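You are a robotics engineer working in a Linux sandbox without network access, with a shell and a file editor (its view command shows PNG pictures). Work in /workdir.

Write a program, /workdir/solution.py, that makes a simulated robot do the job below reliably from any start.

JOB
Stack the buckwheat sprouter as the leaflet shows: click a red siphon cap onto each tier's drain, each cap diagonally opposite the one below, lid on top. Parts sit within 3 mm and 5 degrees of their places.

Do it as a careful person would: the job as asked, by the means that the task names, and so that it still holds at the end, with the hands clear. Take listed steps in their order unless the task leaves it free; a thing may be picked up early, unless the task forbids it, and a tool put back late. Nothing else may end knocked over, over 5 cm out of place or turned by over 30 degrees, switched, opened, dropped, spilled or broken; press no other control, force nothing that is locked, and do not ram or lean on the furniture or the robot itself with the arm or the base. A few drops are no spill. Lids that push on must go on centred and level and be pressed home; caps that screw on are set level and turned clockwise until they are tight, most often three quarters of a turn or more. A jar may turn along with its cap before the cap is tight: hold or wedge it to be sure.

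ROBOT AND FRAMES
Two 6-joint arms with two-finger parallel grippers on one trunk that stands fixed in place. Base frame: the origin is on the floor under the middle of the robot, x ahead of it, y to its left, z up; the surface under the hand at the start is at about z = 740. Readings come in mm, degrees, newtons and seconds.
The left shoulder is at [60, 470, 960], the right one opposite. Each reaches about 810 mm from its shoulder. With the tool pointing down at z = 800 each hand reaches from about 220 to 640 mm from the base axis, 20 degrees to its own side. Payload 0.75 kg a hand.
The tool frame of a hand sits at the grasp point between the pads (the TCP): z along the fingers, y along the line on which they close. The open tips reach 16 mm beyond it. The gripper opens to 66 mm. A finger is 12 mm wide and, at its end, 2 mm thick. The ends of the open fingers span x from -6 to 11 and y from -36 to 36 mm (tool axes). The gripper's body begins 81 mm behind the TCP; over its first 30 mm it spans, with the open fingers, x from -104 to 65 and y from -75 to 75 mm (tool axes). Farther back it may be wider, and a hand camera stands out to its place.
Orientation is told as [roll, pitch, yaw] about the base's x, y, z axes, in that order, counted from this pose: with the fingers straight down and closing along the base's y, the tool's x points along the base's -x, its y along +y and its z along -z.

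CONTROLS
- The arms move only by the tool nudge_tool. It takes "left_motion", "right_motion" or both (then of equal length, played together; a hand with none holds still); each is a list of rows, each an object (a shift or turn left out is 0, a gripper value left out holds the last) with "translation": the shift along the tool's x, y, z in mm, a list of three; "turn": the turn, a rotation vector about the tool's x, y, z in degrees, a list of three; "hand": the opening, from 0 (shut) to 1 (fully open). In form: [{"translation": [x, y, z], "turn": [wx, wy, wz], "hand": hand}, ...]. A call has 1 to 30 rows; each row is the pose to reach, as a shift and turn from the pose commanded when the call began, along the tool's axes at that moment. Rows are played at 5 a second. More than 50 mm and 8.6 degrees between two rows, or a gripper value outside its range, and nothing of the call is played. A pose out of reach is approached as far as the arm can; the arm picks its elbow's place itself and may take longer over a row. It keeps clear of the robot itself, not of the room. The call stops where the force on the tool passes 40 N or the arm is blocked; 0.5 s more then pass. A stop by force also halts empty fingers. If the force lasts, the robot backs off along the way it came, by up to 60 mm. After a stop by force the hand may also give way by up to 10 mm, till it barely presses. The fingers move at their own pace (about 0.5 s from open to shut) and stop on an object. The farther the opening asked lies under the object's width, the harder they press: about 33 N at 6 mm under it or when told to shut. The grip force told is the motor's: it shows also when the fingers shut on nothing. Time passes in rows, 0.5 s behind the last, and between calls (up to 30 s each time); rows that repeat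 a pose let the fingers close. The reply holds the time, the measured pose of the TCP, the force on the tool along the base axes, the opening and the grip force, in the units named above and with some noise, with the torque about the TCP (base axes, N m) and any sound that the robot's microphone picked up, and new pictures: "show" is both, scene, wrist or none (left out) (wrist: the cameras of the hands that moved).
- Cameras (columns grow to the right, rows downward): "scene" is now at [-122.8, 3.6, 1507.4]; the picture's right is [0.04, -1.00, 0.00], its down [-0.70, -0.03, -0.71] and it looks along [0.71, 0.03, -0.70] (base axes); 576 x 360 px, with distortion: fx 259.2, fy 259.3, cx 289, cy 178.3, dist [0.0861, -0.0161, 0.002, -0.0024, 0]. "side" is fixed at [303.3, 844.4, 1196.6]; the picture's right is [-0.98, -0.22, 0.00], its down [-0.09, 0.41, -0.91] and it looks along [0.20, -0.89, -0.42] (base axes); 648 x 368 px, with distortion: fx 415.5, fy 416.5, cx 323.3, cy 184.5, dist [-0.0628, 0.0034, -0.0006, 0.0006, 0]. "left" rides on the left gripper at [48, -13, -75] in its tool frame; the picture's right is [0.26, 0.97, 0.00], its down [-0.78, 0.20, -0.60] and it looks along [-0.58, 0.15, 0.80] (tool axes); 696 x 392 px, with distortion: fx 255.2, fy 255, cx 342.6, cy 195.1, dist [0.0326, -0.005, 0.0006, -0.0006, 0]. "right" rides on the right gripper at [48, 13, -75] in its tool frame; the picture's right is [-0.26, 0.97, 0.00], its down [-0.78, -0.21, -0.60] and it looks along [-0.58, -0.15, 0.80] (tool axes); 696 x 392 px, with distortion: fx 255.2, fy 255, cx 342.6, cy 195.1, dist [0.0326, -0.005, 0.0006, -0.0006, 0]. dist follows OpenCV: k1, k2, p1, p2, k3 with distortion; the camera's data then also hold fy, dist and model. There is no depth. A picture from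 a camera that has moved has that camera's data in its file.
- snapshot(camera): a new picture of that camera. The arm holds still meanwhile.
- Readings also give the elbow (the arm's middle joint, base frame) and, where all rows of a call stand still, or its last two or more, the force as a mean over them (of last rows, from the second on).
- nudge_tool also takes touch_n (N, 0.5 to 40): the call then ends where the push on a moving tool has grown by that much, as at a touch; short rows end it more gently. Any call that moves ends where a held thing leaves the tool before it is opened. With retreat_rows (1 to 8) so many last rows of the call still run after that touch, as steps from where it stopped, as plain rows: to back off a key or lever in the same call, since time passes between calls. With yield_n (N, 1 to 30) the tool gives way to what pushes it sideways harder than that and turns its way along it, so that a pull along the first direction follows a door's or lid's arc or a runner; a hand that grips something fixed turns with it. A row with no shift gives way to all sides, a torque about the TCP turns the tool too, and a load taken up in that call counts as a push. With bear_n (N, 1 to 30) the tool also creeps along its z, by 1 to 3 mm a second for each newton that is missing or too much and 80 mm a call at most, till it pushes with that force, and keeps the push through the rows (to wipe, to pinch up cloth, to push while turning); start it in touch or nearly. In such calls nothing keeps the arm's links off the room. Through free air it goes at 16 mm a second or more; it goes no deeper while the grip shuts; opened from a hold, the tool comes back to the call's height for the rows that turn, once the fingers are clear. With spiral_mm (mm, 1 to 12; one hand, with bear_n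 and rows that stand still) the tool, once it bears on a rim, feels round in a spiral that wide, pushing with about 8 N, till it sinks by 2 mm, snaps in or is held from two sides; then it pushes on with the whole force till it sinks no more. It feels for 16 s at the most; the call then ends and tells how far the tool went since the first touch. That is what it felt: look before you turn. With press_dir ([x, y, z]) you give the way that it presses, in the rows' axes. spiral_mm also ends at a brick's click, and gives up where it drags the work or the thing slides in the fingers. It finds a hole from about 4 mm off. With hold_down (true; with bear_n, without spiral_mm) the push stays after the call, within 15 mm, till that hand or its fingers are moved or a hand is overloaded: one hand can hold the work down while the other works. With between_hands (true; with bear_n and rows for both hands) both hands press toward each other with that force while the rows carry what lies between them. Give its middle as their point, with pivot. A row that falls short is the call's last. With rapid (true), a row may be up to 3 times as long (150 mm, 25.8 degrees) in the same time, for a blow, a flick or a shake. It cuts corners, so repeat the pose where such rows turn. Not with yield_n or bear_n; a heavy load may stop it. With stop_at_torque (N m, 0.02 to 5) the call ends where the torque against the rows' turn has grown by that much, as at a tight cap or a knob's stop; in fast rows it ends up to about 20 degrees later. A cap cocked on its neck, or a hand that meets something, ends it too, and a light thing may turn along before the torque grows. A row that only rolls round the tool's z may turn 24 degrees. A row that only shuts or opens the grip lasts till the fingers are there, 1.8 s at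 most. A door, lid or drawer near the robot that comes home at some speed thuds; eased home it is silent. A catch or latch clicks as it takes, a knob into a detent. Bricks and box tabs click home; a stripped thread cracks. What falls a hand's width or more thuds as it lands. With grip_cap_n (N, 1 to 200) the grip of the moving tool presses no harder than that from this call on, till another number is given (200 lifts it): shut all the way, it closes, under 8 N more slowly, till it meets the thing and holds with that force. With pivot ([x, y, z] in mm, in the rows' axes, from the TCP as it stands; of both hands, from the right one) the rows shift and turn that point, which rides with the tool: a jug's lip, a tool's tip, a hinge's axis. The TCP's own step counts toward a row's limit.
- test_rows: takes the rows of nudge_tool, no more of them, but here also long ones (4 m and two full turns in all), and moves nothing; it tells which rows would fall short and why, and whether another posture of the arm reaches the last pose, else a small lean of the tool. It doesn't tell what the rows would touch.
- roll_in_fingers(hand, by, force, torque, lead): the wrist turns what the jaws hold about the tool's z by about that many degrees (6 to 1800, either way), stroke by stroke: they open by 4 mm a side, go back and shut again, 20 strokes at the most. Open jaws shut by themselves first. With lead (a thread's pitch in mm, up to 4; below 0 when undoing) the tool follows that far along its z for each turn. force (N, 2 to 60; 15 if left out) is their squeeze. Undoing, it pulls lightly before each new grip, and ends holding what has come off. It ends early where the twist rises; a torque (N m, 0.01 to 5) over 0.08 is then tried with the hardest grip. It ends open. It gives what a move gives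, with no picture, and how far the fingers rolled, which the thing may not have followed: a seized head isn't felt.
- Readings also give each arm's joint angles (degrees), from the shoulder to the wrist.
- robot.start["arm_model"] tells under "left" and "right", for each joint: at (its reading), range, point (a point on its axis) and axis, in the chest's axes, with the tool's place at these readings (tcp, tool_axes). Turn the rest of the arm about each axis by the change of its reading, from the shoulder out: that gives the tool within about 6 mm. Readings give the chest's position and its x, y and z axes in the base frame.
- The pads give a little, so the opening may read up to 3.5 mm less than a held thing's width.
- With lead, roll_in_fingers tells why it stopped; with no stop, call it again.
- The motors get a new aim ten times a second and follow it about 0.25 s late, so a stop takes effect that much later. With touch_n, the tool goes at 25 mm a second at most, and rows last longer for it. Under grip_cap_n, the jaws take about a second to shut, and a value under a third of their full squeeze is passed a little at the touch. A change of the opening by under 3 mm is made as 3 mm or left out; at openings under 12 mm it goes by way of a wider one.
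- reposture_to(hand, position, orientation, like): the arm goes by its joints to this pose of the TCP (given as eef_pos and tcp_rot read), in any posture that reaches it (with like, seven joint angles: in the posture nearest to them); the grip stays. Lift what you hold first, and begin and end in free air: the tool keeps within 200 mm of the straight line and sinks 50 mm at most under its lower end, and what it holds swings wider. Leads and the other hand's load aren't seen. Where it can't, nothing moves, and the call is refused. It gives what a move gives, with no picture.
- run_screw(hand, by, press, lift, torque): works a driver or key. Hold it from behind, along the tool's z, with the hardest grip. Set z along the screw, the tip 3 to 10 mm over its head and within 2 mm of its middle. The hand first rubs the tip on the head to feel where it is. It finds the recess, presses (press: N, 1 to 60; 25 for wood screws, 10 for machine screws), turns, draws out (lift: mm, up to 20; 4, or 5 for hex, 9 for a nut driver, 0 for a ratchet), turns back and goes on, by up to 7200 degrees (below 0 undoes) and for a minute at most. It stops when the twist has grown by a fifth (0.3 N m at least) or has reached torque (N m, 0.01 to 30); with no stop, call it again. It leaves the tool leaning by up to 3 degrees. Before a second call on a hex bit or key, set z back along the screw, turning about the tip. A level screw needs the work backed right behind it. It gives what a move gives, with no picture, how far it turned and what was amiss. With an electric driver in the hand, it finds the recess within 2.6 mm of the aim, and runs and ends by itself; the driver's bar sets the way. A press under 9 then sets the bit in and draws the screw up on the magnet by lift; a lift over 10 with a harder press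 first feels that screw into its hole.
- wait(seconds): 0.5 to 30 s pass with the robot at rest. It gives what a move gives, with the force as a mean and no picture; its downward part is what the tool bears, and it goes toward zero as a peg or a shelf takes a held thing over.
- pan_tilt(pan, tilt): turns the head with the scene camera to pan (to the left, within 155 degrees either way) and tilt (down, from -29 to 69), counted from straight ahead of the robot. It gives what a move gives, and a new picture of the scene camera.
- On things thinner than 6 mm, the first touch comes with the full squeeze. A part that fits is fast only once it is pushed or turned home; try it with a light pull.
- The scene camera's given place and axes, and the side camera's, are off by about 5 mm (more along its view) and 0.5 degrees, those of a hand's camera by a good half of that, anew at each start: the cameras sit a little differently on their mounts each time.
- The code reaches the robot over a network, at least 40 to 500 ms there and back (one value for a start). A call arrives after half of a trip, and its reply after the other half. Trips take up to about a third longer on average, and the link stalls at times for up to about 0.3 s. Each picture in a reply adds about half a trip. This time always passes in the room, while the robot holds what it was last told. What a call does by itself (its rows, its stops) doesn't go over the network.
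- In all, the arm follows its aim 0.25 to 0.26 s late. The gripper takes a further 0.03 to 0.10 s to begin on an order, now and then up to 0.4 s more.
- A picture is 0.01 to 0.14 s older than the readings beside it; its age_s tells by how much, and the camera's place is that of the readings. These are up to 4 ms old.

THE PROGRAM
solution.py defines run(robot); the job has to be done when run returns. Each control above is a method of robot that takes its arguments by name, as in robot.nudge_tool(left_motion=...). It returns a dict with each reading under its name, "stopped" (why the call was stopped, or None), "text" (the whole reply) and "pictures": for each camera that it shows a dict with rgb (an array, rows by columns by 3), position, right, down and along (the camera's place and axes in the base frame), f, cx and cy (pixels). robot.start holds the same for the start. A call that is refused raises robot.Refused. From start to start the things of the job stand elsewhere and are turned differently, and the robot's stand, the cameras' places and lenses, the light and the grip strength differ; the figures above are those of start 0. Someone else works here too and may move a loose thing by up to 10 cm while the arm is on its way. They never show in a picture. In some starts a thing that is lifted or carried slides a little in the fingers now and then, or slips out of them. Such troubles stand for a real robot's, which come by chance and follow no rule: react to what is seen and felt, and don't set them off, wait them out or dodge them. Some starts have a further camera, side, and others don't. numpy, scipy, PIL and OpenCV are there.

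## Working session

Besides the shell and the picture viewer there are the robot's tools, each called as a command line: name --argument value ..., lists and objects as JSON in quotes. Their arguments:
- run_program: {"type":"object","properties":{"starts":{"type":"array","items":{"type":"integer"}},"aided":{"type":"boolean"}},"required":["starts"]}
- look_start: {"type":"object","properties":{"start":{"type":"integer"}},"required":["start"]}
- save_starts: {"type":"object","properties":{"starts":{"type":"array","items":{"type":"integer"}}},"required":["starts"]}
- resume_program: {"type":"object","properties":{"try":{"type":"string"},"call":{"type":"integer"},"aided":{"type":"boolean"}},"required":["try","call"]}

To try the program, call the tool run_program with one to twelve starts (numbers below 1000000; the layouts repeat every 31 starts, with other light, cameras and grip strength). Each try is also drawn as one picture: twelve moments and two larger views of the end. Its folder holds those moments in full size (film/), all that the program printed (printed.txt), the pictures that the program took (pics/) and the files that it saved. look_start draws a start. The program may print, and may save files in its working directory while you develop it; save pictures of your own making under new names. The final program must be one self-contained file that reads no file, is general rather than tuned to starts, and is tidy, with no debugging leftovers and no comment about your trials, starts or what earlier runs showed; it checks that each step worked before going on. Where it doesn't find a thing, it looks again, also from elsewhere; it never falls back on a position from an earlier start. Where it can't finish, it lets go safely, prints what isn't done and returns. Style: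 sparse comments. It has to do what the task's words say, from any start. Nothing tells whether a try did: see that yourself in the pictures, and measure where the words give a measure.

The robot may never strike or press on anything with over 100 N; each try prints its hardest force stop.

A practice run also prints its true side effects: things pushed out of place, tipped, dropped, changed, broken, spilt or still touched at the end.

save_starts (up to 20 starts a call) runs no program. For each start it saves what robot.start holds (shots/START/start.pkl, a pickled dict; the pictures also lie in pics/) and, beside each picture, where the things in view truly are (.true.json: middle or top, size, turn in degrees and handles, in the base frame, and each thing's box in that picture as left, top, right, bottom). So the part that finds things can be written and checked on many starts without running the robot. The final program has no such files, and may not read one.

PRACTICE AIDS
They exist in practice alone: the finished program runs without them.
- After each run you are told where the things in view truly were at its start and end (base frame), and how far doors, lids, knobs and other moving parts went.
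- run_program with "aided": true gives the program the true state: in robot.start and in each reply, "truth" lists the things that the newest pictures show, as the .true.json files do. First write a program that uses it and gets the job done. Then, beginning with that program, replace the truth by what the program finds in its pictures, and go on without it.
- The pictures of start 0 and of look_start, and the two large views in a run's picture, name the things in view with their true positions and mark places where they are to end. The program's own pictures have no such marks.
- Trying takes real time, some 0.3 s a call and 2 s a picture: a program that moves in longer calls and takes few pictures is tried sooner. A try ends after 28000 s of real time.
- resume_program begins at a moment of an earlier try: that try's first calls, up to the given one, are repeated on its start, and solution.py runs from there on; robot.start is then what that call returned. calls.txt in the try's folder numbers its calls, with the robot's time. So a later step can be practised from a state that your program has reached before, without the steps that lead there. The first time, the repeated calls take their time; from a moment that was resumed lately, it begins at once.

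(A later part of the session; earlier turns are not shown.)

```bash
cd /workdir && ls && cat mk.sh n.sh && wc -l src/*.py dev/*.py && cat src/p0_geom.py src/p1_vision.py
```

```text
dev
mk.sh
n.sh
pics
runs
shots
solution.py
src
start0
tab.py
#!/bin/bash
# ./mk.sh dev [extra.py] | final
cd /workdir; if [ "$1" = final ]; then cat src/p*.py > solution.py; else cat src/p*.py dev/hook.py $2 > solution.py; fi; python3 -c "import solution"; rm -rf __pycache__
#!/bin/bash
# ./n.sh RUN [pattern]: short notes
for d in /workdir/runs/$1*; do echo "== $(basename $d)"; grep -E "${2:-SETBACK|lowered|placed|heard|Error}" $d/notes.txt | sed -e 's/; the commanded pose.*//' -e 's/the \(left\|right\) arm was stopped: //' -e 's/  */ /g' | cut -c1-170; done
   86 src/p0_geom.py
  223 src/p1_vision.py
   37 src/p2_arm.py
  134 src/p3_things.py
  208 src/p4_motion.py
  348 src/p5_job.py
   19 dev/an1.py
   10 dev/an2.py
   23 dev/an3.py
   26 dev/an4.py
   13 dev/an5.py
   15 dev/an6.py
   28 dev/an7.py
   24 dev/an8.py
    9 dev/an9.py
   32 dev/base0.py
   59 dev/base1.py
   17 dev/base2.py
   40 dev/base3.py
   13 dev/dims.py
    8 dev/ed.py
   49 dev/fing.py
   70 dev/hook.py
   13 dev/lib.py
   11 dev/mv.py
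   12 dev/sc.py
   10 dev/sc2.py
   19 dev/sheet.py
   21 dev/v.py
   42 dev/vis0.py
 1619 total
import itertools

import cv2
import numpy as np
from scipy.spatial.transform import Rotation

DOWN = np.diag([-1.0, 1.0, -1.0])
UP = np.array([0.0, 0.0, 1.0])
TABLE, TRAY, TRAY_RIM = 740.0, 744.0, 751.0
PLINTH_FRONT, PLINTH_TOP = 172.0, 835.0
TIP = np.array([3.4, 0.0, 15.7])

# A part's origin is the middle of its rim, plate or top.
HEIGHT = {"basin": 36.0, "tier": 38.0, "lid": 9.0, "cap": 19.5}
HALF, WALL, FOOT = 59.0, 2.4, 6.0
DRAIN = np.array([29.7, 29.7, -18.5])
DRAIN_RADIUS, DRAIN_HEIGHT = 3.4, 11.0
KNOB_RADIUS, KNOB_HEIGHT = 11.1, 24.0
CAP_RADIUS = 8.1
CAP_HOME = np.array([29.7, 29.7, -9.5])


class Setback(Exception):
    """A step did not work out."""


def rot(vector):
    return Rotation.from_rotvec(vector, degrees=True).as_matrix()


def rotvec(matrix):
    return Rotation.from_matrix(matrix).as_rotvec(degrees=True)


def frame(R=np.eye(3), p=(0, 0, 0)):
    M = np.eye(4)
    M[:3, :3], M[:3, 3] = R, p
    return M


def inv(M):
    return frame(M[:3, :3].T, -M[:3, :3].T @ M[:3, 3])


def apply(M, points):
    return np.asarray(points, float) @ M[:3, :3].T + M[:3, 3]


def step_of(six):
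    return frame(rot(six[3:]), six[:3])


def six_of(M):
    return np.r_[M[:3, 3], rotvec(M[:3, :3])]


def flat(x, y, z, yaw=0.0):
    return frame(rot([0, 0, yaw]), (x, y, z))


def shifted(M, by):
    return frame(M[:3, :3], M[:3, 3] + by)


def raised(M, by):
    return shifted(M, by * UP)


def bearing(v):
    return float(np.degrees(np.arctan2(v[1], v[0])))


def heading(angle):
    return np.array([np.cos(np.radians(angle)), np.sin(np.radians(angle)), 0.0])


def wrap(angle, period=360.0):
    return (angle + period / 2) % period - period / 2


def norm(v):
    return np.linalg.norm(v, axis=-1)


def unit(v):
    return v / np.maximum(norm(v), 1e-9)[..., None]


class Picture:
    """A camera picture with its lens; points are given in the camera's axes."""

    def __init__(self, data):
        self.rgb = np.ascontiguousarray(data["rgb"], np.uint8)
        self.focal = np.array([data["f"], data.get("fy", data["f"])])
        self.centre = np.array([data["cx"], data["cy"]])
        self.dist = np.array(data.get("dist", np.zeros(5)), float)
        axes = np.array([data["right"], data["down"], data["along"]]).T
        self.pose = frame(Rotation.from_matrix(axes).as_matrix(), data["position"])
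        self.smooth = cv2.GaussianBlur(self.rgb.astype(np.float32), (0, 0), 0.6)
        self.free = np.ones(self.rgb.shape[:2], np.float32)

    def project(self, points):
        z = np.maximum(points[..., 2], 5.0)
        x, y = points[..., 0] / z, points[..., 1] / z
        k1, k2, p1, p2, k3 = self.dist
        r = np.minimum(x * x + y * y, 3.0)
        radial = 1 + r * (k1 + r * (k2 + r * k3))
        u = x * radial + 2 * p1 * x * y + p2 * (r + 2 * x * x)
        v = y * radial + 2 * p2 * x * y + p1 * (r + 2 * y * y)
        return np.stack([u, v], -1) * self.focal + self.centre

    def rays(self, pixels):
        p = (np.reshape(pixels, (-1, 1, 2)) - self.centre) / self.focal
        p = cv2.undistortPoints(p, np.eye(3), self.dist)[:, 0]
        return np.c_[p, np.ones(len(p))]

    def outline(self, points, margin=0):
        mask = np.zeros(self.free.shape, np.uint8)
        hull = cv2.convexHull(np.round(np.clip(self.project(points), -4000, 4000)).astype(np.int32))
        cv2.fillPoly(mask, [hull], 1)
        if margin:
            cv2.polylines(mask, [hull], True, 1, 2 * margin + 1)
        return mask > 0

    def hide(self, points, margin=2):
        self.free[self.outline(points, margin)] = 0


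def sample(image, pixels):
    p = np.ascontiguousarray(pixels, np.float32).reshape(len(pixels), -1, 2)
    return cv2.remap(image, p, None, cv2.INTER_LINEAR).reshape(pixels.shape[:-1] + image.shape[2:])


def pieces(a, b, count):
    p = np.linspace(a, b, count + 1)
    return np.stack([p[:-1], p[1:]], 1)


def dark_inside(slope):
    return -slope.mean(-1)


def white_inside(slope):
    s = slope @ [0.5, 0.1, 0.4]
    return np.maximum(s, -0.25 * s)


def green_inside(slope):
    s = slope @ [-0.8, 1.5, -0.7]
    return np.maximum(s, -0.25 * s)


def red_inside(slope):
    return slope @ [0.7, -0.7, -0.3]


def edge_peaks(pic, ends, reach, contrast):
    """For each piece of edge: the offsets across it at which the picture has an edge, and their weights."""
    along = ends[:, 1] - ends[:, 0]
    normal = unit(along[:, ::-1] * [1, -1])
    taps = ends[:, :1] + along[:, None] * np.linspace(0.05, 0.95, 9)[:, None]
    offsets = np.arange(-reach - 1, reach + 1.25, 0.5)
    pixels = taps[:, None] + normal[:, None, None] * offsets[:, None, None]
    values = sample(pic.smooth, pixels).mean(2)
    free = sample(pic.free, pixels[:, :, ::4]).min(2) > 0.99
    free = free[:, :-4] & free[:, 4:]
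    s = contrast(values[:, 2:] - values[:, :-2])
    a, b, c = s[:, :-2], s[:, 1:-1], s[:, 2:]
    over = np.maximum(b / (values[:, 2:-2].mean(-1) + 25) - 0.012, 0)
    weight = ((b > a) & (b >= c) & free) * over / (over + 0.03)
    where = offsets[2:-2] + 0.25 * np.clip((a - c) / np.minimum(a - 2 * b + c, -1e-6), -1, 1)
    return normal, where, weight, free


class Fit:
    def __init__(self, pose, info, support, seen, score):
        self.pose, self.info, self.support, self.seen, self.score = pose, info, support, seen, score


def fit_edges(pic, model, pose, spread, contrast):
    """Fits a model's edges to the picture. pose is the guess in camera axes, and the columns of
    spread are its likely errors as steps in the model's axes."""
    def linearise(P, width):
        edges = model(inv(P)[:3, 3])
        ends = pic.project(apply(P, edges))
        normal, where, weight, free = edge_peaks(pic, ends, width, contrast)
        mid = edges.mean(1)
        moved = pic.project(np.array([apply(P @ s, mid) for s in TINY_STEPS])) - pic.project(apply(P, mid))
        return (moved * normal).sum(-1).T / 1e-3, where, weight, free

    def search(x, width, count):
        J, _, weight, free = linearise(pose @ step_of(spread @ x), width)
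        J = J @ spread
        rng = np.random.default_rng(0)
        size = spread.shape[1]
        used = J[free.any(1)]
        metric = used.T @ used / max(len(used), 1)

        def jitter(pixels, n):
            shape = np.linalg.cholesky(np.linalg.inv(metric / pixels ** 2 + np.eye(size)))
            return rng.normal(size=(n, size)) @ shape.T

        def score(X):
            index = np.clip(np.rint(2 * (X @ J.T + width)).astype(int), 0, table.shape[1] - 1)
            return table[np.arange(len(J)), index].sum(1) - 0.3 * ((X + x) ** 2).sum(1)

        X = jitter(width / 2, 10 * count)
        X[0] = 0
        for blur, keep in ((5, count), (2.5, count // 2), (1.2, count // 4)):
            table = 0.3 * ~free
            for shift in range(-int(4 * blur), int(4 * blur) + 1):
                table = np.maximum(table, np.roll(weight, shift, 1) * np.exp(-0.125 * (shift / blur) ** 2))
            table[:, [0, -1]] = 0
            s = score(X)
            best = np.argsort(-s)[:keep]
            X, s = X[best], s[best]
            for k in range(30):
                Y = X + jitter(blur * (0.8, 0.4, 0.2)[k % 3], len(X))
                t = score(Y)
                X[t > s], s = Y[t > s], np.maximum(s, t)
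        found = []
        for d in X[np.argsort(-s)]:
            if all((d - e) @ metric @ (d - e) > 2 for e in found):
                found.append(d)
        return [x + d for d in found]

    def polish(x):
        for pixels in (1.5, 1.0, 0.65, 0.65):
            J, where, weight, free = linearise(pose @ step_of(spread @ x), 3)
            soft = np.hypot(pixels, 0.25 * norm(J[:, :3]))[:, None]
            A, d = J @ spread, np.zeros(len(x))
            rows = np.arange(len(J))
            for _ in range(3):
                near = weight * np.exp(-0.5 * ((where - (A @ d)[:, None]) / soft) ** 2)
                pick = near.argmax(1)
                w = near[rows, pick]
                d = np.linalg.solve(A.T @ (A * w[:, None]) + np.eye(len(x)), A.T @ (w * where[rows, pick]) - x)
            x = x + d
        seen = free[:, free.shape[1] // 2]
        return Fit(pose @ step_of(spread @ x), J.T @ (J * w[:, None]), w[seen].sum() / max(seen.sum(), 1),
                   seen.mean(), w[seen].sum() + 0.3 * (~seen).sum() - 0.2 * len(w) - 0.3 * x @ x)

    J, _, _, free = linearise(pose, 3)
    reach = int(np.clip(3 * norm(J @ spread)[free.any(1)].max(initial=0), 7, 70))
    starts = search(np.zeros(spread.shape[1]), reach, 200)
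    if reach > 12:
        starts = [y for x in starts[:4] for y in search(x, 9, 60)[:2]]
    return max((polish(x) for x in starts[:8]), key=lambda fit: fit.score)


TINY_STEPS = [step_of(s) for s in 1e-3 * np.eye(6)]
QUARTERS = [rot([0, 0, 90 * k]) for k in range(4)]


def finger_points(opening, side, rise):
    """Corners of a finger's cross-section, rise mm above its tip, in tool axes."""
    y, z = opening / 2, 15.7 - rise
    outer, inner = y + 1.7 + 0.446 * min(rise, 55), y + 0.101 * rise
    near, far = 8.37 + 0.197 * rise, -1.54 - 0.361 * rise
    return np.array([[near, outer, z], [near, inner, z], [far, inner, z], [far, outer, z]]) * [1, side, 1]


def finger_edges(opening):
    edges = []
    for side in (1, -1):
        tip, low, middle, high = (finger_points(opening, side, rise) for rise in (0, 2, 26, 55))
        chain = [pieces(middle[0], low[0], 8), pieces(tip[1], tip[2], 5)[1:-1], pieces(low[2], high[2], 12)]
        edges.append(np.concatenate(chain)[:, ::side])
    return np.concatenate(edges)


def finger_bodies(opening):
    ring = np.array([heading(a) for a in range(0, 360, 20)])
    for side in (1, -1):
        yield np.concatenate([finger_points(opening, side, rise) for rise in (0, 50, 75)])
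        yield np.array([[13.5 + 14.5 * c, side * (opening / 2 + y), -53 + 14.5 * s] for c, s, _ in ring for y in (7, 29)])


def square_edges(half, z, sides=range(4), count=10, length=50):
    side = pieces([half, -length, z], [half, length, z], count)
    return np.concatenate([side[:0]] + [side @ QUARTERS[k].T for k in sides])


def box_edges(eye, outside):
    """Edges of an open square box that show from eye. Blur makes a distant rim look wider than it is."""
    edges = []
    for k, quarter in enumerate(QUARTERS):
        rim, (out, along, _) = square_edges(HALF - WALL / 2, 0, [k]), quarter.T
        sight = eye - rim
        across = sight - (sight @ along)[..., None] * along
        smear = np.minimum(0.009 * norm(sight) * norm(across) / max(abs(eye[2]), 1), 4)
        half = (WALL ** 4 + smear[..., None] ** 4) ** 0.25 / 2 * out
        edges += [rim + half, (rim - half)[:, ::-1]]
        if out @ eye > HALF + 8:
            edges.append(square_edges(HALF, -outside, [k], 6))
    return np.concatenate(edges)


def cylinder_edges(eye, radius, height, chamfer=0.0):
    """Outline of an upright cylinder; its origin is the middle of its top."""
    def ring(angles, r, z):
        return np.array([heading(bearing(eye) + a) * r + z * UP for a in angles])

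    grazing = np.degrees(np.arccos(min(1.0, radius / max(norm(eye[:2]), 1e-6))))
    foot = ring(np.linspace(-grazing, grazing, 9), radius, -height)
    top = ring(np.linspace(grazing, 360 - grazing, 9), radius - chamfer / 2, -chamfer / 2)
    left, right = ring([-grazing, grazing], radius, -chamfer)
    return np.concatenate([np.stack([foot[:-1], foot[1:]], 1), pieces(foot[-1], right, 3),
                           np.stack([top[:-1], top[1:]], 1), pieces(left, foot[0], 3)])
```

```bash
cd /workdir && cat src/p2_arm.py src/p3_things.py
```

```text
class Chain:
    """The kinematics of one arm."""

    def __init__(self, start, name):
        model = start["arm_model"][name]
        chest = frame(np.array(start["chest axes"]).T, start["chest position"])
        self.used = [i for i, (low, high) in enumerate(model["range"]) if high > low]
        self.at = np.array(model["at"])[self.used]
        self.range = np.array(model["range"])[self.used]
        self.points = apply(chest, model["point"])[self.used]
        self.axes = unit(np.array(model["axis"])[self.used] @ chest[:3, :3].T)
        axes = Rotation.from_matrix(chest[:3, :3] @ np.array(model["tool_axes"]).T).as_matrix()
        self.tool = frame(axes, apply(chest, model["tcp"]))

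    def pose_and_jacobian(self, q):
        A, axes, points = np.eye(4), [], []
        for axis, point, R in zip(self.axes, self.points, rot(self.axes * (q - self.at)[:, None])):
            axes.append(A[:3, :3] @ axis)
            points.append(apply(A, point))
            A = A @ frame(R, point - R @ point)
        A = A @ self.tool
        return A, np.hstack([np.radians(np.cross(axes, A[:3, 3] - points)), axes]).T

    def pose(self, q):
        return self.pose_and_jacobian(q)[0]

    def solve(self, goal, q):
        for _ in range(40):
            A, J = self.pose_and_jacobian(q)
            error = np.r_[goal[:3, 3] - A[:3, 3], rotvec(goal[:3, :3] @ A[:3, :3].T)]
            if np.abs(error).max() < 2e-3:
                return q
            step = np.linalg.solve(J.T @ J + 1e-4 * np.eye(6), J.T @ error)
            q = q + step * min(1, 15 / np.abs(step).max())
        return None


class Unknown:
    """A pose, or six joint offsets, that the estimate keeps track of."""

    value = None

    def stepped(self, six):
        return self.value + six if self.value.ndim == 1 else self.value @ step_of(six)


class Part(Unknown):
    def __init__(self, kind):
        self.kind, self.height = kind, HEIGHT[kind]
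        self.half = CAP_RADIUS if kind == "cap" else HALF
        self.contrast = {"tier": white_inside, "cap": red_inside}.get(kind, green_inside)
        self.holder, self.inspected = None, False

    def pose(self):
        return self.holder.tool() @ self.value if self.holder else self.value

    def edges(self, eye):
        if self.kind == "cap":
            return cylinder_edges(eye, CAP_RADIUS, self.height, 1.5)
        if self.kind == "lid":
            return square_edges(HALF, 0, count=16)
        return box_edges(eye, self.height - FOOT * (self.kind == "tier"))

    def hull(self):
        if self.kind == "cap":
            ring = CAP_RADIUS * np.array([heading(a) for a in range(0, 360, 30)])
        else:
            ring = square_edges(HALF, 0, count=6, length=HALF)[:, 0]
        return np.concatenate([ring, ring - self.height * UP])


class Estimate:
    """A Kalman filter over the arms' joint offsets, the cameras' mounts and the parts' poses."""

    def __init__(self):
        self.members, self.cov = [], np.zeros((0, 0))

    def index(self, *members):
        return np.concatenate([6 * self.members.index(m) + np.arange(6) for m in members])

    def reset(self, member, value, sigma):
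        if member not in self.members:
            self.members.append(member)
            self.cov = np.pad(self.cov, (0, 6))
        i = self.index(member)
        self.cov[i], self.cov[:, i] = 0, 0
        self.loosen(member, sigma)
        member.value = value
        return member

    def loosen(self, member, sigma):
        i, sigma = self.index(member), np.array(sigma, float)
        self.cov[np.ix_(i, i)] += sigma @ sigma.T if sigma.ndim == 2 else np.diag(sigma ** 2)

    def turn(self, member, R):
        """Renames a symmetric part's axes."""
        i, change = self.index(member), np.kron(np.eye(2), R)
        member.value = member.value @ frame(R)
        self.cov[i] = change.T @ self.cov[i]
        self.cov[:, i] = self.cov[:, i] @ change

    def predict(self, relation, members, noise):
        """The pose that relation gives, its covariance, and its covariance with the state."""
        pose, columns = relation(), []
        for member in members:
            kept = member.value
            for six in 1e-3 * np.eye(6):
                member.value = member.stepped(six)
                columns.append(six_of(inv(pose) @ relation()) / 1e-3)
                member.value = kept
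        i = self.index(*members)
        cross = self.cov[:, i] @ columns
        return pose, cross[i].T @ columns + np.diag(np.square(noise)), cross

    def correct(self, prediction, fit):
        pose, before, cross = prediction
        gain = cross @ np.linalg.inv(before)
        after = np.linalg.inv(np.linalg.inv(before) + fit.info)
        self.cov -= gain @ (before - after) @ gain.T
        self.cov = (self.cov + self.cov.T) / 2
        for member, six in zip(self.members, (gain @ six_of(inv(pose) @ fit.pose)).reshape(-1, 6)):
            member.value = member.stepped(six)

    def assume(self, member, value, sigma):
        """Takes it as measured, to within sigma, that a part has this pose."""
        prediction = pose, before, _ = self.predict(lambda: member.value, [member], np.full(6, 0.01))
        noise = np.diag(np.square(sigma))
        step = before @ np.linalg.solve(before + noise, six_of(inv(pose) @ value))
        self.correct(prediction, Fit(pose @ step_of(step), np.linalg.inv(noise), 1, 1, 0))


def blur(image, sigma):
    return cv2.GaussianBlur(image.astype(np.float32), (0, 0), sigma, borderType=cv2.BORDER_CONSTANT)


def peaks(image, places, least, apart):
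    while image.max() > least:
        place = places.reshape(-1, 2)[image.argmax()]
        image = image * (norm(places - place) > apart)
        yield place


def spot_parts(pic):
    """Kinds and rough poses of the parts that lie on the table in an overview picture."""
    def fitted(kind, place):
        part = Part(kind)
        z = (TABLE if kind == "basin" else TRAY) + part.height
        fit = max((fit_edges(pic, part.edges, inv(pic.pose) @ flat(*place, z, yaw), np.diag([10, 10, 2, 0.5, 0.5, 12]),
                             part.contrast) for yaw in (0, 30, 60)), key=lambda f: f.score)
        pose = pic.pose @ fit.pose
        return fit.support, flat(*pose[:2, 3], z, bearing(pose[:3, 0]))

    x, y = np.meshgrid(np.arange(210, 740, 2.0), np.arange(-640, 640, 2.0), indexing="ij")
    places = np.stack([x, y], -1)
    pixels = pic.project(apply(inv(pic.pose), np.stack([x, y, np.full_like(x, TABLE + 14)], -1)))
    top, free = np.log(sample(pic.smooth, pixels) + 8), sample(pic.free, pixels) > 0.99
    red, green, _ = np.moveaxis(top - np.median(top[free], 0), -1, 0)
    warmth = blur((red - green) * free, 1)

    for place in peaks(blur(warmth < -0.25, 20), places, 0.5, 110):
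        support, pose = fitted("lid", place)
        yield ("lid", pose) if support > 0.63 else ("basin", fitted("basin", place)[1])
    for place in peaks(blur((warmth > 0.04) & (warmth < 0.2) & (red > -0.7), 18), places, 0.5, 100):
        support, pose = fitted("tier", place)
        if support > 0.35:
            yield "tier", pose
    spots = cv2.morphologyEx(warmth, cv2.MORPH_TOPHAT, np.ones((25, 25)))
    for place in peaks(np.minimum(blur(spots, 2), warmth), places, 0.3, 26):
        yield "cap", flat(*place, TRAY + HEIGHT["cap"])
```

```bash
cd /workdir && cat src/p4_motion.py
```

```text
class Arm:
    """Moves one arm by true tool poses, allowing for its joint offsets and its friction."""

    REACH, WRIST, WIDE = 602.0, 200.0, 66.0
    SAG = np.array([0, -1.3, -0.32, 0, 0, 0])
    STICK = np.array([0.13, 1.12, 0.45, 0.2, 0.22, 0.15])
    DRIFT = np.array([0.05, 0.06, 0.08, 0.12, 0.12, 0.12])

    def __init__(self, robot, name, estimate):
        self.robot, self.name, self.estimate = robot, name, estimate
        self.chain = Chain(robot.start, name)
        self.shoulder = self.chain.points[1]
        self.side = np.sign(self.shoulder[1])
        self.home = frame(DOWN, self.shoulder + [210, 50 * self.side, 30])
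        self.lag = np.array([self.SAG, self.SAG + self.STICK, self.SAG - self.STICK])
        self.load, self.clicked = None, False
        self.read(robot.start)
        self.aim = self.chain.pose(self.q)
        self.lens = Picture(robot.start["pictures"][name])
        self.mount = estimate.reset(Unknown(), inv(self.aim) @ self.lens.pose, [2.5, 2.5, 3, 0.3, 0.3, 0.3])
        usual = frame(DOWN, [450, 200 * self.side, TABLE + 80])
        J = self.chain.pose_and_jacobian(self.chain.solve(usual, self.seed(usual)))[1][:3]
        prior = np.linalg.inv(np.diag(np.array([2, 1.2, 1.5, 4, 2.5, 3]) ** -2) + J.T @ J / 25)
        self.offsets = estimate.reset(Unknown(), np.zeros(6), np.linalg.cholesky(prior))
        self.looked_from = self.q

    def read(self, reply):
        def reading(key):
            return np.array(reply[f"{self.name}_{key}"], float)

        pose = frame(Rotation.from_euler("xyz", reading("tcp_rot"), degrees=True).as_matrix() @ DOWN, reading("eef_pos"))
        rough = reading("joint angles")[self.chain.used]
        fine = self.chain.solve(pose, rough)
        self.q = rough if fine is None else fine
        self.opening, self.force = float(reading("opening")), reading("ft_force")
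        heard = [line for line in reply.get("text", "").splitlines() if line.startswith("heard")]
        self.clicked |= any("snap" in line or "click" in line for line in heard)

    def tool(self):
        return self.chain.pose(self.q + self.offsets.value)

    def eye(self):
        return self.tool() @ self.mount.value

    def polar(self, pose):
        """Bearing, radius and height about the shoulder, then the tool's lean and spin."""
        offset = pose[:3, 3] - self.shoulder
        R = rot([0, 0, -bearing(offset)]) @ pose[:3, :3] @ DOWN
        axis = np.cross(UP, R[:, 2])
        lean = unit(axis) * np.degrees(np.arctan2(norm(axis), R[2, 2]))
        return np.array([bearing(offset), norm(offset[:2]), offset[2], *lean[:2], bearing(rot(-lean) @ R[:, 0])])

    def unpolar(self, v):
        R = rot([0, 0, v[0]]) @ rot([v[3], v[4], 0]) @ rot([0, 0, v[5]]) @ DOWN
        return frame(R, self.shoulder + v[1] * heading(v[0]) + v[2] * UP)

    def seed(self, pose):
        v, sense = self.polar(pose), np.sign(self.chain.axes[0, 2])
        return np.array([sense * v[0], 40, 70, 0, 70, -sense * v[5]])

    def stretch(self, pose):
        return norm(pose[:3, 3] - self.WRIST * pose[:3, 2] - self.shoulder)

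    def strain(self, pose):
        spin = wrap(bearing(-pose[:3, 0]) - bearing(pose[:3, 3] - self.shoulder))
        return (max(0, self.stretch(pose) - 555) / 25) ** 3 + (spin / 120) ** 2 + (spin / 150) ** 10

    def joints_for(self, pose, near=None, spare=0):
        if self.stretch(pose) > self.REACH - spare:
            return None
        q = self.chain.solve(pose, self.seed(pose) if near is None else near + self.offsets.value)
        if q is None or q[4] < 12 + spare:
            return None
        q = q - self.offsets.value
        low, high = self.chain.range.T
        return q if (q > low + 3).all() and (q < high - 3).all() and abs(q[5]) < 169 - spare else None

    def reaches(self, *poses):
        return all(self.joints_for(pose, spare=4) is not None for pose in poses)

    def line(self, start, goal):
        a, b = self.polar(start), self.polar(goal)
        d = b - a
        count = max(norm(goal[:3, 3] - start[:3, 3]) / 25, norm([d[3], d[4], d[0] + d[5]]) / 7, 1)
        return [self.unpolar(v) for v in np.linspace(a, b, int(np.ceil(count)) + 1)[1:]]

    def play(self, aims, opening=None, **options):
        """Commands these poses, as they would be read, one after the other."""
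        poses, last = [], self.aim
        for aim in aims:
            step = six_of(inv(last) @ aim)
            count = int(max(norm(step[:3]) / 48, norm(step[3:]) / 8.3)) + 1
            poses += [last @ step_of(step * (i + 1) / count) for i in range(count)]
            last = aim
        hand = {} if opening is None else {"hand": float(min(1, opening / self.WIDE))}
        for first in range(0, len(poses), 30):
            batch = poses[first:first + 30]
            steps = [six_of(inv(self.aim) @ pose) for pose in batch]
            rows = [{"translation": s[:3].tolist(), "turn": s[3:].tolist(), **hand} for s in steps]
            reply = self.robot.nudge_tool(**{f"{self.name}_motion": rows}, **options)
            self.read(reply)
            self.aim = self.chain.pose(self.q) if reply["stopped"] else batch[-1]
            if reply["stopped"]:
                raise Setback(f"the {self.name} arm was stopped: {reply['stopped']}")
        return reply

    def follow(self, path, opening=None, free=True):
        q, aims = self.q, []
        for pose in path:
            ahead = self.joints_for(pose, q)
            if ahead is None:
                raise Setback(f"the {self.name} arm cannot reach {pose[:3, 3].round()}")
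            sense = np.where(np.abs(ahead - q) > 0.04, np.sign(ahead - q), 0).astype(int)
            q = ahead
            aims.append(q + self.lag[sense, range(6)])
        self.play([self.chain.pose(a) for a in aims + [aims[-1], aims[-1], q + self.lag[0]]], opening)
        if free and len(path) < 3:
            self.lag[sense, range(6)] += 0.2 * np.clip(q - self.q, -0.6, 0.6)
            self.lag[0] = self.lag[1:].mean(0)

    def glide(self, goal, opening=None, free=True):
        self.follow(self.line(self.tool(), goal), opening, free)

    def settle(self, goal, within, tries=5):
        for _ in range(tries):
            self.glide(goal)
            miss = apply(self.tool(), TIP) - apply(goal, TIP)
            if norm(miss * [1, 1, 0.4]) < within:
                return

    def press(self, force, travel):
        """Pushes straight down, harder and harder, till a click, the force or the travel; then eases off."""
        q, lowest = self.q, self.tool()[2, 3] - travel
        for bend in np.arange(1, 7, 0.6):
            if self.clicked or self.force[2] > force or self.tool()[2, 3] < lowest:
                break
            self.play([self.chain.pose(q + self.lag[0] + [0, 1 + bend, 0.3 * bend, 0, 0, 0])])
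        self.play([self.chain.pose(self.q + self.lag[0])] * 2)

    def set_opening(self, opening):
        self.play([self.aim] * 2, opening)

    def go_home(self):
        self.read(self.robot.reposture_to(hand=self.name, position=self.home[:3, 3].tolist(), orientation=[0, 0, 0]))
        self.aim = self.home

    def picture(self):
        reply = self.play([self.aim], show="wrist")
        self.estimate.loosen(self.offsets, self.DRIFT * np.sqrt(min(norm(self.q - self.looked_from) / 20, 2)))
        self.looked_from = self.q
        pic = Picture(reply["pictures"][self.name])
        pic.pose = self.eye()
        return pic

    def hide_fingers(self, pic, opening):
        for body in finger_bodies(opening):
            pic.hide(apply(inv(self.mount.value), body), 1)

    def hide_load(self, pic):
        if self.load:
            pic.hide(apply(inv(self.mount.value) @ self.load.value, self.load.hull()), 3)

    def calibrate_camera(self):
        """Finds how the camera sits on its mount from the outline of the open fingers."""
        pic = self.picture()
        prediction = self.estimate.predict(lambda: inv(self.mount.value), [self.mount], [0.3] * 3 + [0.2] * 3)
        edges = finger_edges(self.opening)
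        fit = fit_edges(pic, lambda eye: edges, prediction[0], np.linalg.cholesky(prediction[1]), dark_inside)
        if fit.support > 0.7:
            self.estimate.correct(prediction, fit)
        return fit.support > 0.7


def hand_points(opening):
    """Points on the fingers, the camera and the gripper's body, in tool axes."""
    fingers = [finger_points(opening, side, rise) for side in (1, -1) for rise in (0, 20, 40, 60)]
    camera = list(itertools.product((35, 65), (-30, 0, 30), (-62,)))
    body = list(itertools.product((-104, -60, -20, 20, 65), (-75, -25, 25, 75), (-81,)))
    return np.concatenate(fingers + [camera, body])


def grips(part, side):
    """Ways to hold a part: the tool's pose in the part's axes, and how awkward that is."""
    def grip(turn, pad, spin=0, tilt=0):
        R = rot([0, 0, spin]) @ rot([0, -tilt, 0]) @ DOWN
        return flat(0, 0, 0, turn) @ frame(R, pad - R @ TIP)

    if part.kind == "cap":
        return [(grip(turn, -12.5 * UP), 0) for turn in range(0, 360, 30)]
    if part.kind == "lid":
        return [(grip(turn, 7 * UP), 0) for turn in range(0, 360, 90)]
    # The camera sits off centre and sees a held box well on one side of the fingers only.
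    return [(grip(turn, [HALF - WALL / 2, -along * way, -19], 90 * way, tilt),
             abs(along - 15) / 20 + abs(tilt) / 10 + (way != side) * (8 if part.kind == "tier" else 1))
            for turn in range(0, 360, 90) for way in (1, -1)
            for along, tilt in ((15, 0), (0, 0), (22, 12), (22, 24), (18, 36), (0, -12), (0, -24))]


def in_hand(relation, sigma):
    """Turns a play in the fingers, given in tool axes, into steps in the held part's axes."""
    pad = inv(relation) @ frame(p=TIP - [0, 0, 6])
    return np.array([six_of(pad @ step @ inv(pad)) / 1e-3 for step in TINY_STEPS]).T * sigma


GAPE = {"basin": 24.0, "tier": 20.0, "lid": 44.0, "cap": 34.0}
GRIPPED = {"basin": (0.8, 6), "tier": (0.8, 6), "lid": (18, 25), "cap": (11, 17)}
```

```bash
cd /workdir && cat src/p5_job.py
```

```text
class Bench:
    """The two arms and what they know of the parts: looking, moving about, taking and letting go."""

    FIT_NOISE = [0.3, 0.3, 0.5, 0.25, 0.25, 0.15]
    SUPPORT = {"basin": 0.25, "tier": 0.33, "lid": 0.45, "cap": 0.45}

    def __init__(self, robot):
        self.robot, self.estimate = robot, Estimate()
        self.arms = [Arm(robot, name, self.estimate) for name in ("left", "right")]
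        self.loose, self.stack = [], []
        self.active = None

    def lift_needed(self, points, margin, ignore=None):
        """How far these points must rise to clear the trays and the parts by the margin."""
        x, _, z = points.T
        lift = (np.where(x < PLINTH_FRONT + margin, PLINTH_TOP, TRAY_RIM) - z).max()
        for part in self.loose + self.stack:
            if part.holder or part is ignore:
                continue
            local = apply(inv(part.value), points)
            sizes = [(part.half, 0)] + [(KNOB_RADIUS, KNOB_HEIGHT)] * (part.kind == "lid")
            for half, top in sizes:
                over = np.abs(local[:, :2]).max(1) < half + margin
                lift = max(lift, top - local[over, 2].min(initial=1e3))
        return lift + margin

    def bulk(self, arm):
        if not arm.load:
            return hand_points(arm.WIDE)
        hull = arm.load.hull()
        return np.concatenate([hand_points(arm.opening), apply(arm.load.value, np.r_[hull, hull * [0.5, 0.5, 1]])])

    def park(self):
        arm, self.active = self.active, None
        if arm:
            self.travel_over(arm, raised(arm.home, -20), arm.WIDE)
            arm.go_home()

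    def travel(self, arm, goal, opening=None):
        if self.active is not arm:
            self.park()
            self.active = arm
        self.travel_over(arm, goal, opening)

    def travel_over(self, arm, goal, opening):
        bulk, start = self.bulk(arm), arm.tool()
        track = [start] + arm.line(start, goal)
        heights = np.array([p[2, 3] + max(0, self.lift_needed(apply(p, bulk), 16)) for p in track])
        heights[1:-1] = np.maximum.reduce([heights[:-2], heights[1:-1], heights[2:]])
        heights = np.minimum(np.maximum.accumulate(heights), np.maximum.accumulate(heights[::-1])[::-1])
        path = [start]
        for pose in [raised(p, z - p[2, 3]) for p, z in zip(track, heights)] + [goal]:
            if not np.allclose(pose, path[-1], atol=1e-3):
                path += arm.line(path[-1], pose)
        arm.follow(path[1:] or [goal], opening)

    def viewpoints(self, arm, part, near):
        """Tool poses, turned like near and not far from it, from which the part shows well."""
        lens = arm.lens
        lens.free[:] = 1
        arm.hide_fingers(lens, arm.opening if arm.load else arm.WIDE)
        arm.hide_load(lens)
        across = np.arange(-180, 181, 20.0)
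        shifts = np.array(list(itertools.product(across, across, np.arange(30, 170, 20.0))))
        marks = part.hull()
        marks = apply(inv(near @ arm.mount.value), apply(part.value, marks[:len(marks) // 2]) - shifts[:, None])
        shown = sample(blur(lens.free, 25 if part.kind == "cap" else 8) ** 2, lens.project(marks)).mean(1)
        cost = 0.002 * norm(marks).mean(1) + 0.001 * norm(shifts) - shown
        bulk, used = self.bulk(arm), []
        for shift in shifts[np.argsort(cost)[:600]]:
            pose = shifted(near, shift)
            if all(norm(shift - other) > 45 for other in used) and self.lift_needed(apply(pose, bulk), 16) <= 0 \
                    and arm.reaches(pose):
                used.append(shift)
                yield pose

    def measure(self, arm, pic, part):
        """Updates the estimate from the part's edges in the picture, allowing that the part may have shifted."""
        def attempt():
            guess = self.estimate.predict(lambda: inv(arm.eye()) @ part.pose(), [arm.offsets, arm.mount, part],
                                          self.FIT_NOISE)
            fit = fit_edges(pic, part.edges, guess[0], np.linalg.cholesky(guess[1]), part.contrast)
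            return guess, fit, self.estimate.cov.copy()

        def good(fit):
            return fit.support > self.SUPPORT[part.kind] and fit.seen > 0.04

        prediction, fit, cov = attempt()
        self.estimate.loosen(part, in_hand(part.value, [4, 0, 4, 0, 5, 0]) if part.holder else [12, 12, 4, 3, 3, 8])
        other = attempt()
        if good(other[1]) and other[1].support > 1.3 * fit.support and other[1].seen > 0.7 * fit.seen:
            prediction, fit, cov = other
        self.estimate.cov = cov
        if good(fit):
            self.estimate.correct(prediction, fit)
        return good(fit)

    def glance(self, arm):
        """Takes a picture with the hand's camera and checks in it how the load sits."""
        pic = arm.picture()
        arm.hide_fingers(pic, arm.opening)
        if arm.load:
            self.estimate.loosen(arm.load, in_hand(arm.load.value, [0.4, 0.1, 0.4, 0.3, 0.4, 0.2]))
            if not self.measure(arm, pic, arm.load):
                raise Setback(f"the {arm.load.kind} does not sit in the fingers")
            arm.hide_load(pic)
        return pic

    def look(self, arm, part, near):
        for pose in itertools.islice(self.viewpoints(arm, part, near), 2):
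            self.travel(arm, pose, None if arm.load else arm.WIDE)
            pic = self.glance(arm)
            if self.measure(arm, pic, part):
                return pic
        raise Setback(f"the {part.kind} is not where it was")

    def over(self, arm, part, spin=0):
        """A tool pose at the part, leaning outward where the part is far away."""
        v = arm.polar(frame(DOWN, part.value[:3, 3]))
        return arm.unpolar([*v[:3], 0, -np.clip((v[1] - 580) / 4, 0, 35), spin])

    def nearest_arm(self, part):
        return min(self.arms, key=lambda arm: norm(arm.shoulder - part.value[:3, 3]))

    def inspect(self, part, spin=0):
        arm = self.nearest_arm(part)
        pic = self.look(arm, part, self.over(arm, part, spin))
        if part.kind == "tier":
            view = inv(arm.eye()) @ part.value
            green = [greenness(pic, view @ frame(quarter)) for quarter in QUARTERS]
            self.estimate.turn(part, QUARTERS[np.argmax(green)])
        part.inspected = True

    def survey(self):
        self.park()
        pic = Picture(self.robot.pan_tilt(pan=0, tilt=50)["pictures"]["scene"])
        for part in self.stack:
            pic.hide(apply(inv(pic.pose) @ part.value, part.hull()), 4)
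        self.loose = [self.estimate.reset(Part(kind), pose, [12, 12, 2, 0.2, 0.2, 4]) for kind, pose in spot_parts(pic)]

    def take(self, arm, part, grip):
        self.look(arm, part, part.value @ grip)
        self.travel(arm, raised(part.value @ grip, 36), arm.WIDE)
        if not self.measure(arm, self.glance(arm), part):
            raise Setback(f"the {part.kind} is not under the hand")
        goal = part.value @ grip
        arm.glide(raised(goal, 26), GAPE[part.kind])
        arm.settle(goal, 1.3, 3)
        arm.set_opening(0)
        low, high = GRIPPED[part.kind]
        if not low < arm.opening < high:
            raise Setback(f"the fingers missed the {part.kind}")
        # The pads centre the part and line it up; only its place along them is left open.
        relation = step_of(six_of(inv(arm.tool()) @ goal) * [1, 0, 1, 0, 1, 0]) @ inv(grip)
        self.estimate.reset(part, relation, in_hand(relation, [1, 0.4, 1, 0.7, 0.8, 0.5]))
        part.holder, arm.load = arm, part
        arm.glide(raised(goal, 30))
        self.glance(arm)

    def release(self, arm):
        part = arm.load
        pose = part.pose()
        arm.set_opening(arm.opening + (7 if part.kind == "cap" else 14))
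        part.holder, arm.load = None, None
        self.estimate.reset(part, pose, [3, 3, 3, 2, 2, 2])
        arm.glide(raised(arm.tool(), 40))


def greenness(pic, view):
    """How green the place of a tier's drain is; view is the tier's pose in camera axes."""
    points = DRAIN + list(itertools.product((-1.5, 0, 1.5), (-1.5, 0, 1.5), (-1, -3)))
    red, green, _ = np.log(sample(pic.smooth, pic.project(apply(view, points))).mean(0) + 8)
    return green - red


def cap_height(pic, view):
    """How far above its home a cap stands on the tier's drain, or None where there is none."""
    for quarter in QUARTERS:
        if quarter[:, 0] @ inv(view)[:3, 3] > HALF:
            wall = np.array(list(itertools.product([HALF], (-HALF, HALF), (0, -30))))
            pic.hide(apply(view, wall @ quarter.T), 4)
    cap, home = Part("cap"), view @ frame(p=CAP_HOME)
    fit = fit_edges(pic, cap.edges, home, np.diag([0.3, 0.3, 4, 0.5, 0.5, 0]), cap.contrast)
    return (inv(home) @ fit.pose)[2, 3] if fit.support > 0.35 else None


class Job(Bench):
    SITE = (320.0, 0.0)

    def parts(self, kind):
        found = [part for part in self.loose if part.kind == kind]
        if not found:
            raise Setback(f"no {kind} is in sight")
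        for part in sorted(found, key=lambda p: self.nearest_arm(p) is not self.active):
            if not part.inspected and kind != "cap":
                self.inspect(part)
        return found

    def options(self, parts, base, seats):
        """Ways to bring one of the parts to one of the seats on the base, easiest first."""
        found = []
        for part, arm in itertools.product(parts, self.arms):
            for grip, awkward in grips(part, arm.side):
                start = arm.strain(part.value @ grip)
                found += [(awkward + start + arm.strain(base @ seat @ grip), arm, part, grip, seat) for seat in seats]
        return sorted(found, key=lambda option: option[0])

    def choose(self, parts, base, seats):
        for _, arm, part, grip, seat in self.options(parts, base, seats):
            start, end = part.value @ grip, base @ seat @ grip
            hand = apply(start, hand_points(GAPE[part.kind]))
            if self.lift_needed(hand[hand[:, 2] > TABLE + 15], 2, part) <= 0 \
                    and arm.reaches(start, raised(start, 50), end, raised(end, 45)):
                return arm, part, grip, seat
        raise Setback("no hand can bring the part to its place")

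    def get_ready(self):
        for arm in self.arms:
            arm.go_home()
        self.survey()
        for arm in self.arms:
            self.travel(arm, flat(self.SITE[0] - 20, 120 * arm.side, TABLE + 110, -70 * arm.side) @ frame(DOWN), arm.WIDE)
            arm.calibrate_camera()
            mine = sorted((p for p in self.loose if p.kind in ("tier", "lid") and self.nearest_arm(p) is arm),
                          key=lambda p: norm(p.value[:3, 3] - arm.shoulder))
            for spin in (0, 60, -60):
                self.look(arm, mine[0], self.over(arm, mine[0], spin))
            for part in mine:
                self.inspect(part)

    def fetch_basin(self):
        site = flat(*self.SITE, TABLE + HEIGHT["basin"])
        arm, basin, grip, seat = self.choose(self.parts("basin"), site, [frame(q) for q in QUARTERS])
        self.take(arm, basin, grip)
        self.travel(arm, raised(site @ seat @ inv(basin.value), 25))
        self.glance(arm)
        arm.glide(raised(site @ seat @ inv(basin.value), -2), free=False)
        self.release(arm)
        self.look(arm, basin, self.over(arm, basin))
        self.add_to_stack(basin, site[2, 3])

    def add_to_stack(self, part, z):
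        level = flat(*part.value[:2, 3], z, bearing(part.value[:3, 0]))
        self.estimate.assume(part, level, [30, 30, 0.5, 0.1, 0.1, 30])
        self.loose.remove(part)
        self.stack.append(part)

    def stack_tier(self):
        top, tiers = self.stack[-1], self.parts("tier")

        def seat(turn):
            return flat(0, 0, HEIGHT["tier"] - FOOT, turn)

        effort = {(tier, turn): self.options([tier], top.value, [seat(turn)])[0][0]
                  for tier in tiers for turn in range(0, 360, 90)}

        def total(plan):
            order, turn = plan
            return norm(order[0].value[:2, 3] - top.value[:2, 3]) / 30 * (top.kind == "basin") \
                + sum(effort[tier, (turn + 180 * i) % 360] for i, tier in enumerate(order))

        turns = range(0, 360, 90) if top.kind == "basin" else [180]
        order, turn = min(itertools.product(itertools.permutations(tiers), turns), key=total)
        self.nest(*self.choose(order[:1], top.value, [seat(turn)]))

    def put_lid(self):
        seats = [flat(0, 0, HEIGHT["lid"] - FOOT, turn) for turn in range(0, 360, 90)]
        self.nest(*self.choose(self.parts("lid"), self.stack[-1].value, seats))

    def nest(self, arm, part, grip, seat):
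        top = self.stack[-1]

        def goal(above):
            return raised(top.value @ seat @ inv(part.value), above)

        self.take(arm, part, grip)
        for _ in range(4):
            self.look(arm, top, goal(0))
            self.travel(arm, goal(FOOT + 17))
            self.glance(arm)
            arm.settle(goal(FOOT + 4), 0.8)
            arm.glide(goal(-5), free=False)
            mark("lowered", arm, part, top.value @ seat)
            if arm.tool()[2, 3] < goal(3.5)[2, 3]:
                break
        self.release(arm)
        self.look(arm, part, self.over(arm, part))
        mark("placed", arm, part, top.value @ seat)
        z = (top.value @ seat)[2, 3]
        if np.ptp(apply(part.value, square_edges(HALF, 0))[..., 2]) > 3.5 or abs(part.value[2, 3] - z) > 3:
            raise Setback(f"the {part.kind} does not sit down in the stack")
        self.add_to_stack(part, z)

    def fit_cap(self):
        tier = self.stack[-1]
        seats = [flat(*CAP_HOME, turn) for turn in range(0, 360, 30)]
        arm, cap, grip, seat = self.choose(self.parts("cap"), tier.value, seats)

        def goal(above):
            return raised(tier.value @ seat @ inv(cap.value), above)

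        self.take(arm, cap, grip)
        arm.clicked = False
        for _ in range(6):
            self.look(arm, tier, goal(0))
            self.travel(arm, goal(45))
            self.measure(arm, self.glance(arm), tier)
            arm.settle(goal(DRAIN_HEIGHT + 4), 0.6)
            arm.glide(goal(-1), free=False)
            mark("lowered", arm, cap, tier.value @ seat)
            if arm.clicked or arm.tool()[2, 3] < goal(6.5)[2, 3]:
                break
        else:
            raise Setback("the cap does not find the drain")
        arm.press(28, arm.tool()[2, 3] - goal(-2)[2, 3])
        mark("lowered2", arm, cap, tier.value @ seat)
        self.release(arm)
        self.loose.remove(cap)
        pic = self.look(arm, tier, self.over(arm, tier))
        note("placed cap", cap_height(pic, inv(arm.eye()) @ tier.value), _truth(cap))

    def recover(self):
        arm = self.active
        if arm:
            if arm.load:
                self.release(arm)
            arm.glide(raised(arm.tool(), 30))
        self.survey()

    def persist(self, step):
        for _ in range(4):
            try:
                return step()
            except Setback as trouble:
                self.recover()
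        raise Setback("gave up")

    def build(self):
        self.get_ready()
        for step in [self.fetch_basin] + 3 * [self.stack_tier, self.fit_cap] + [self.put_lid]:
            self.persist(step)
        self.park()


def run(robot):
    Job(robot).build()
```

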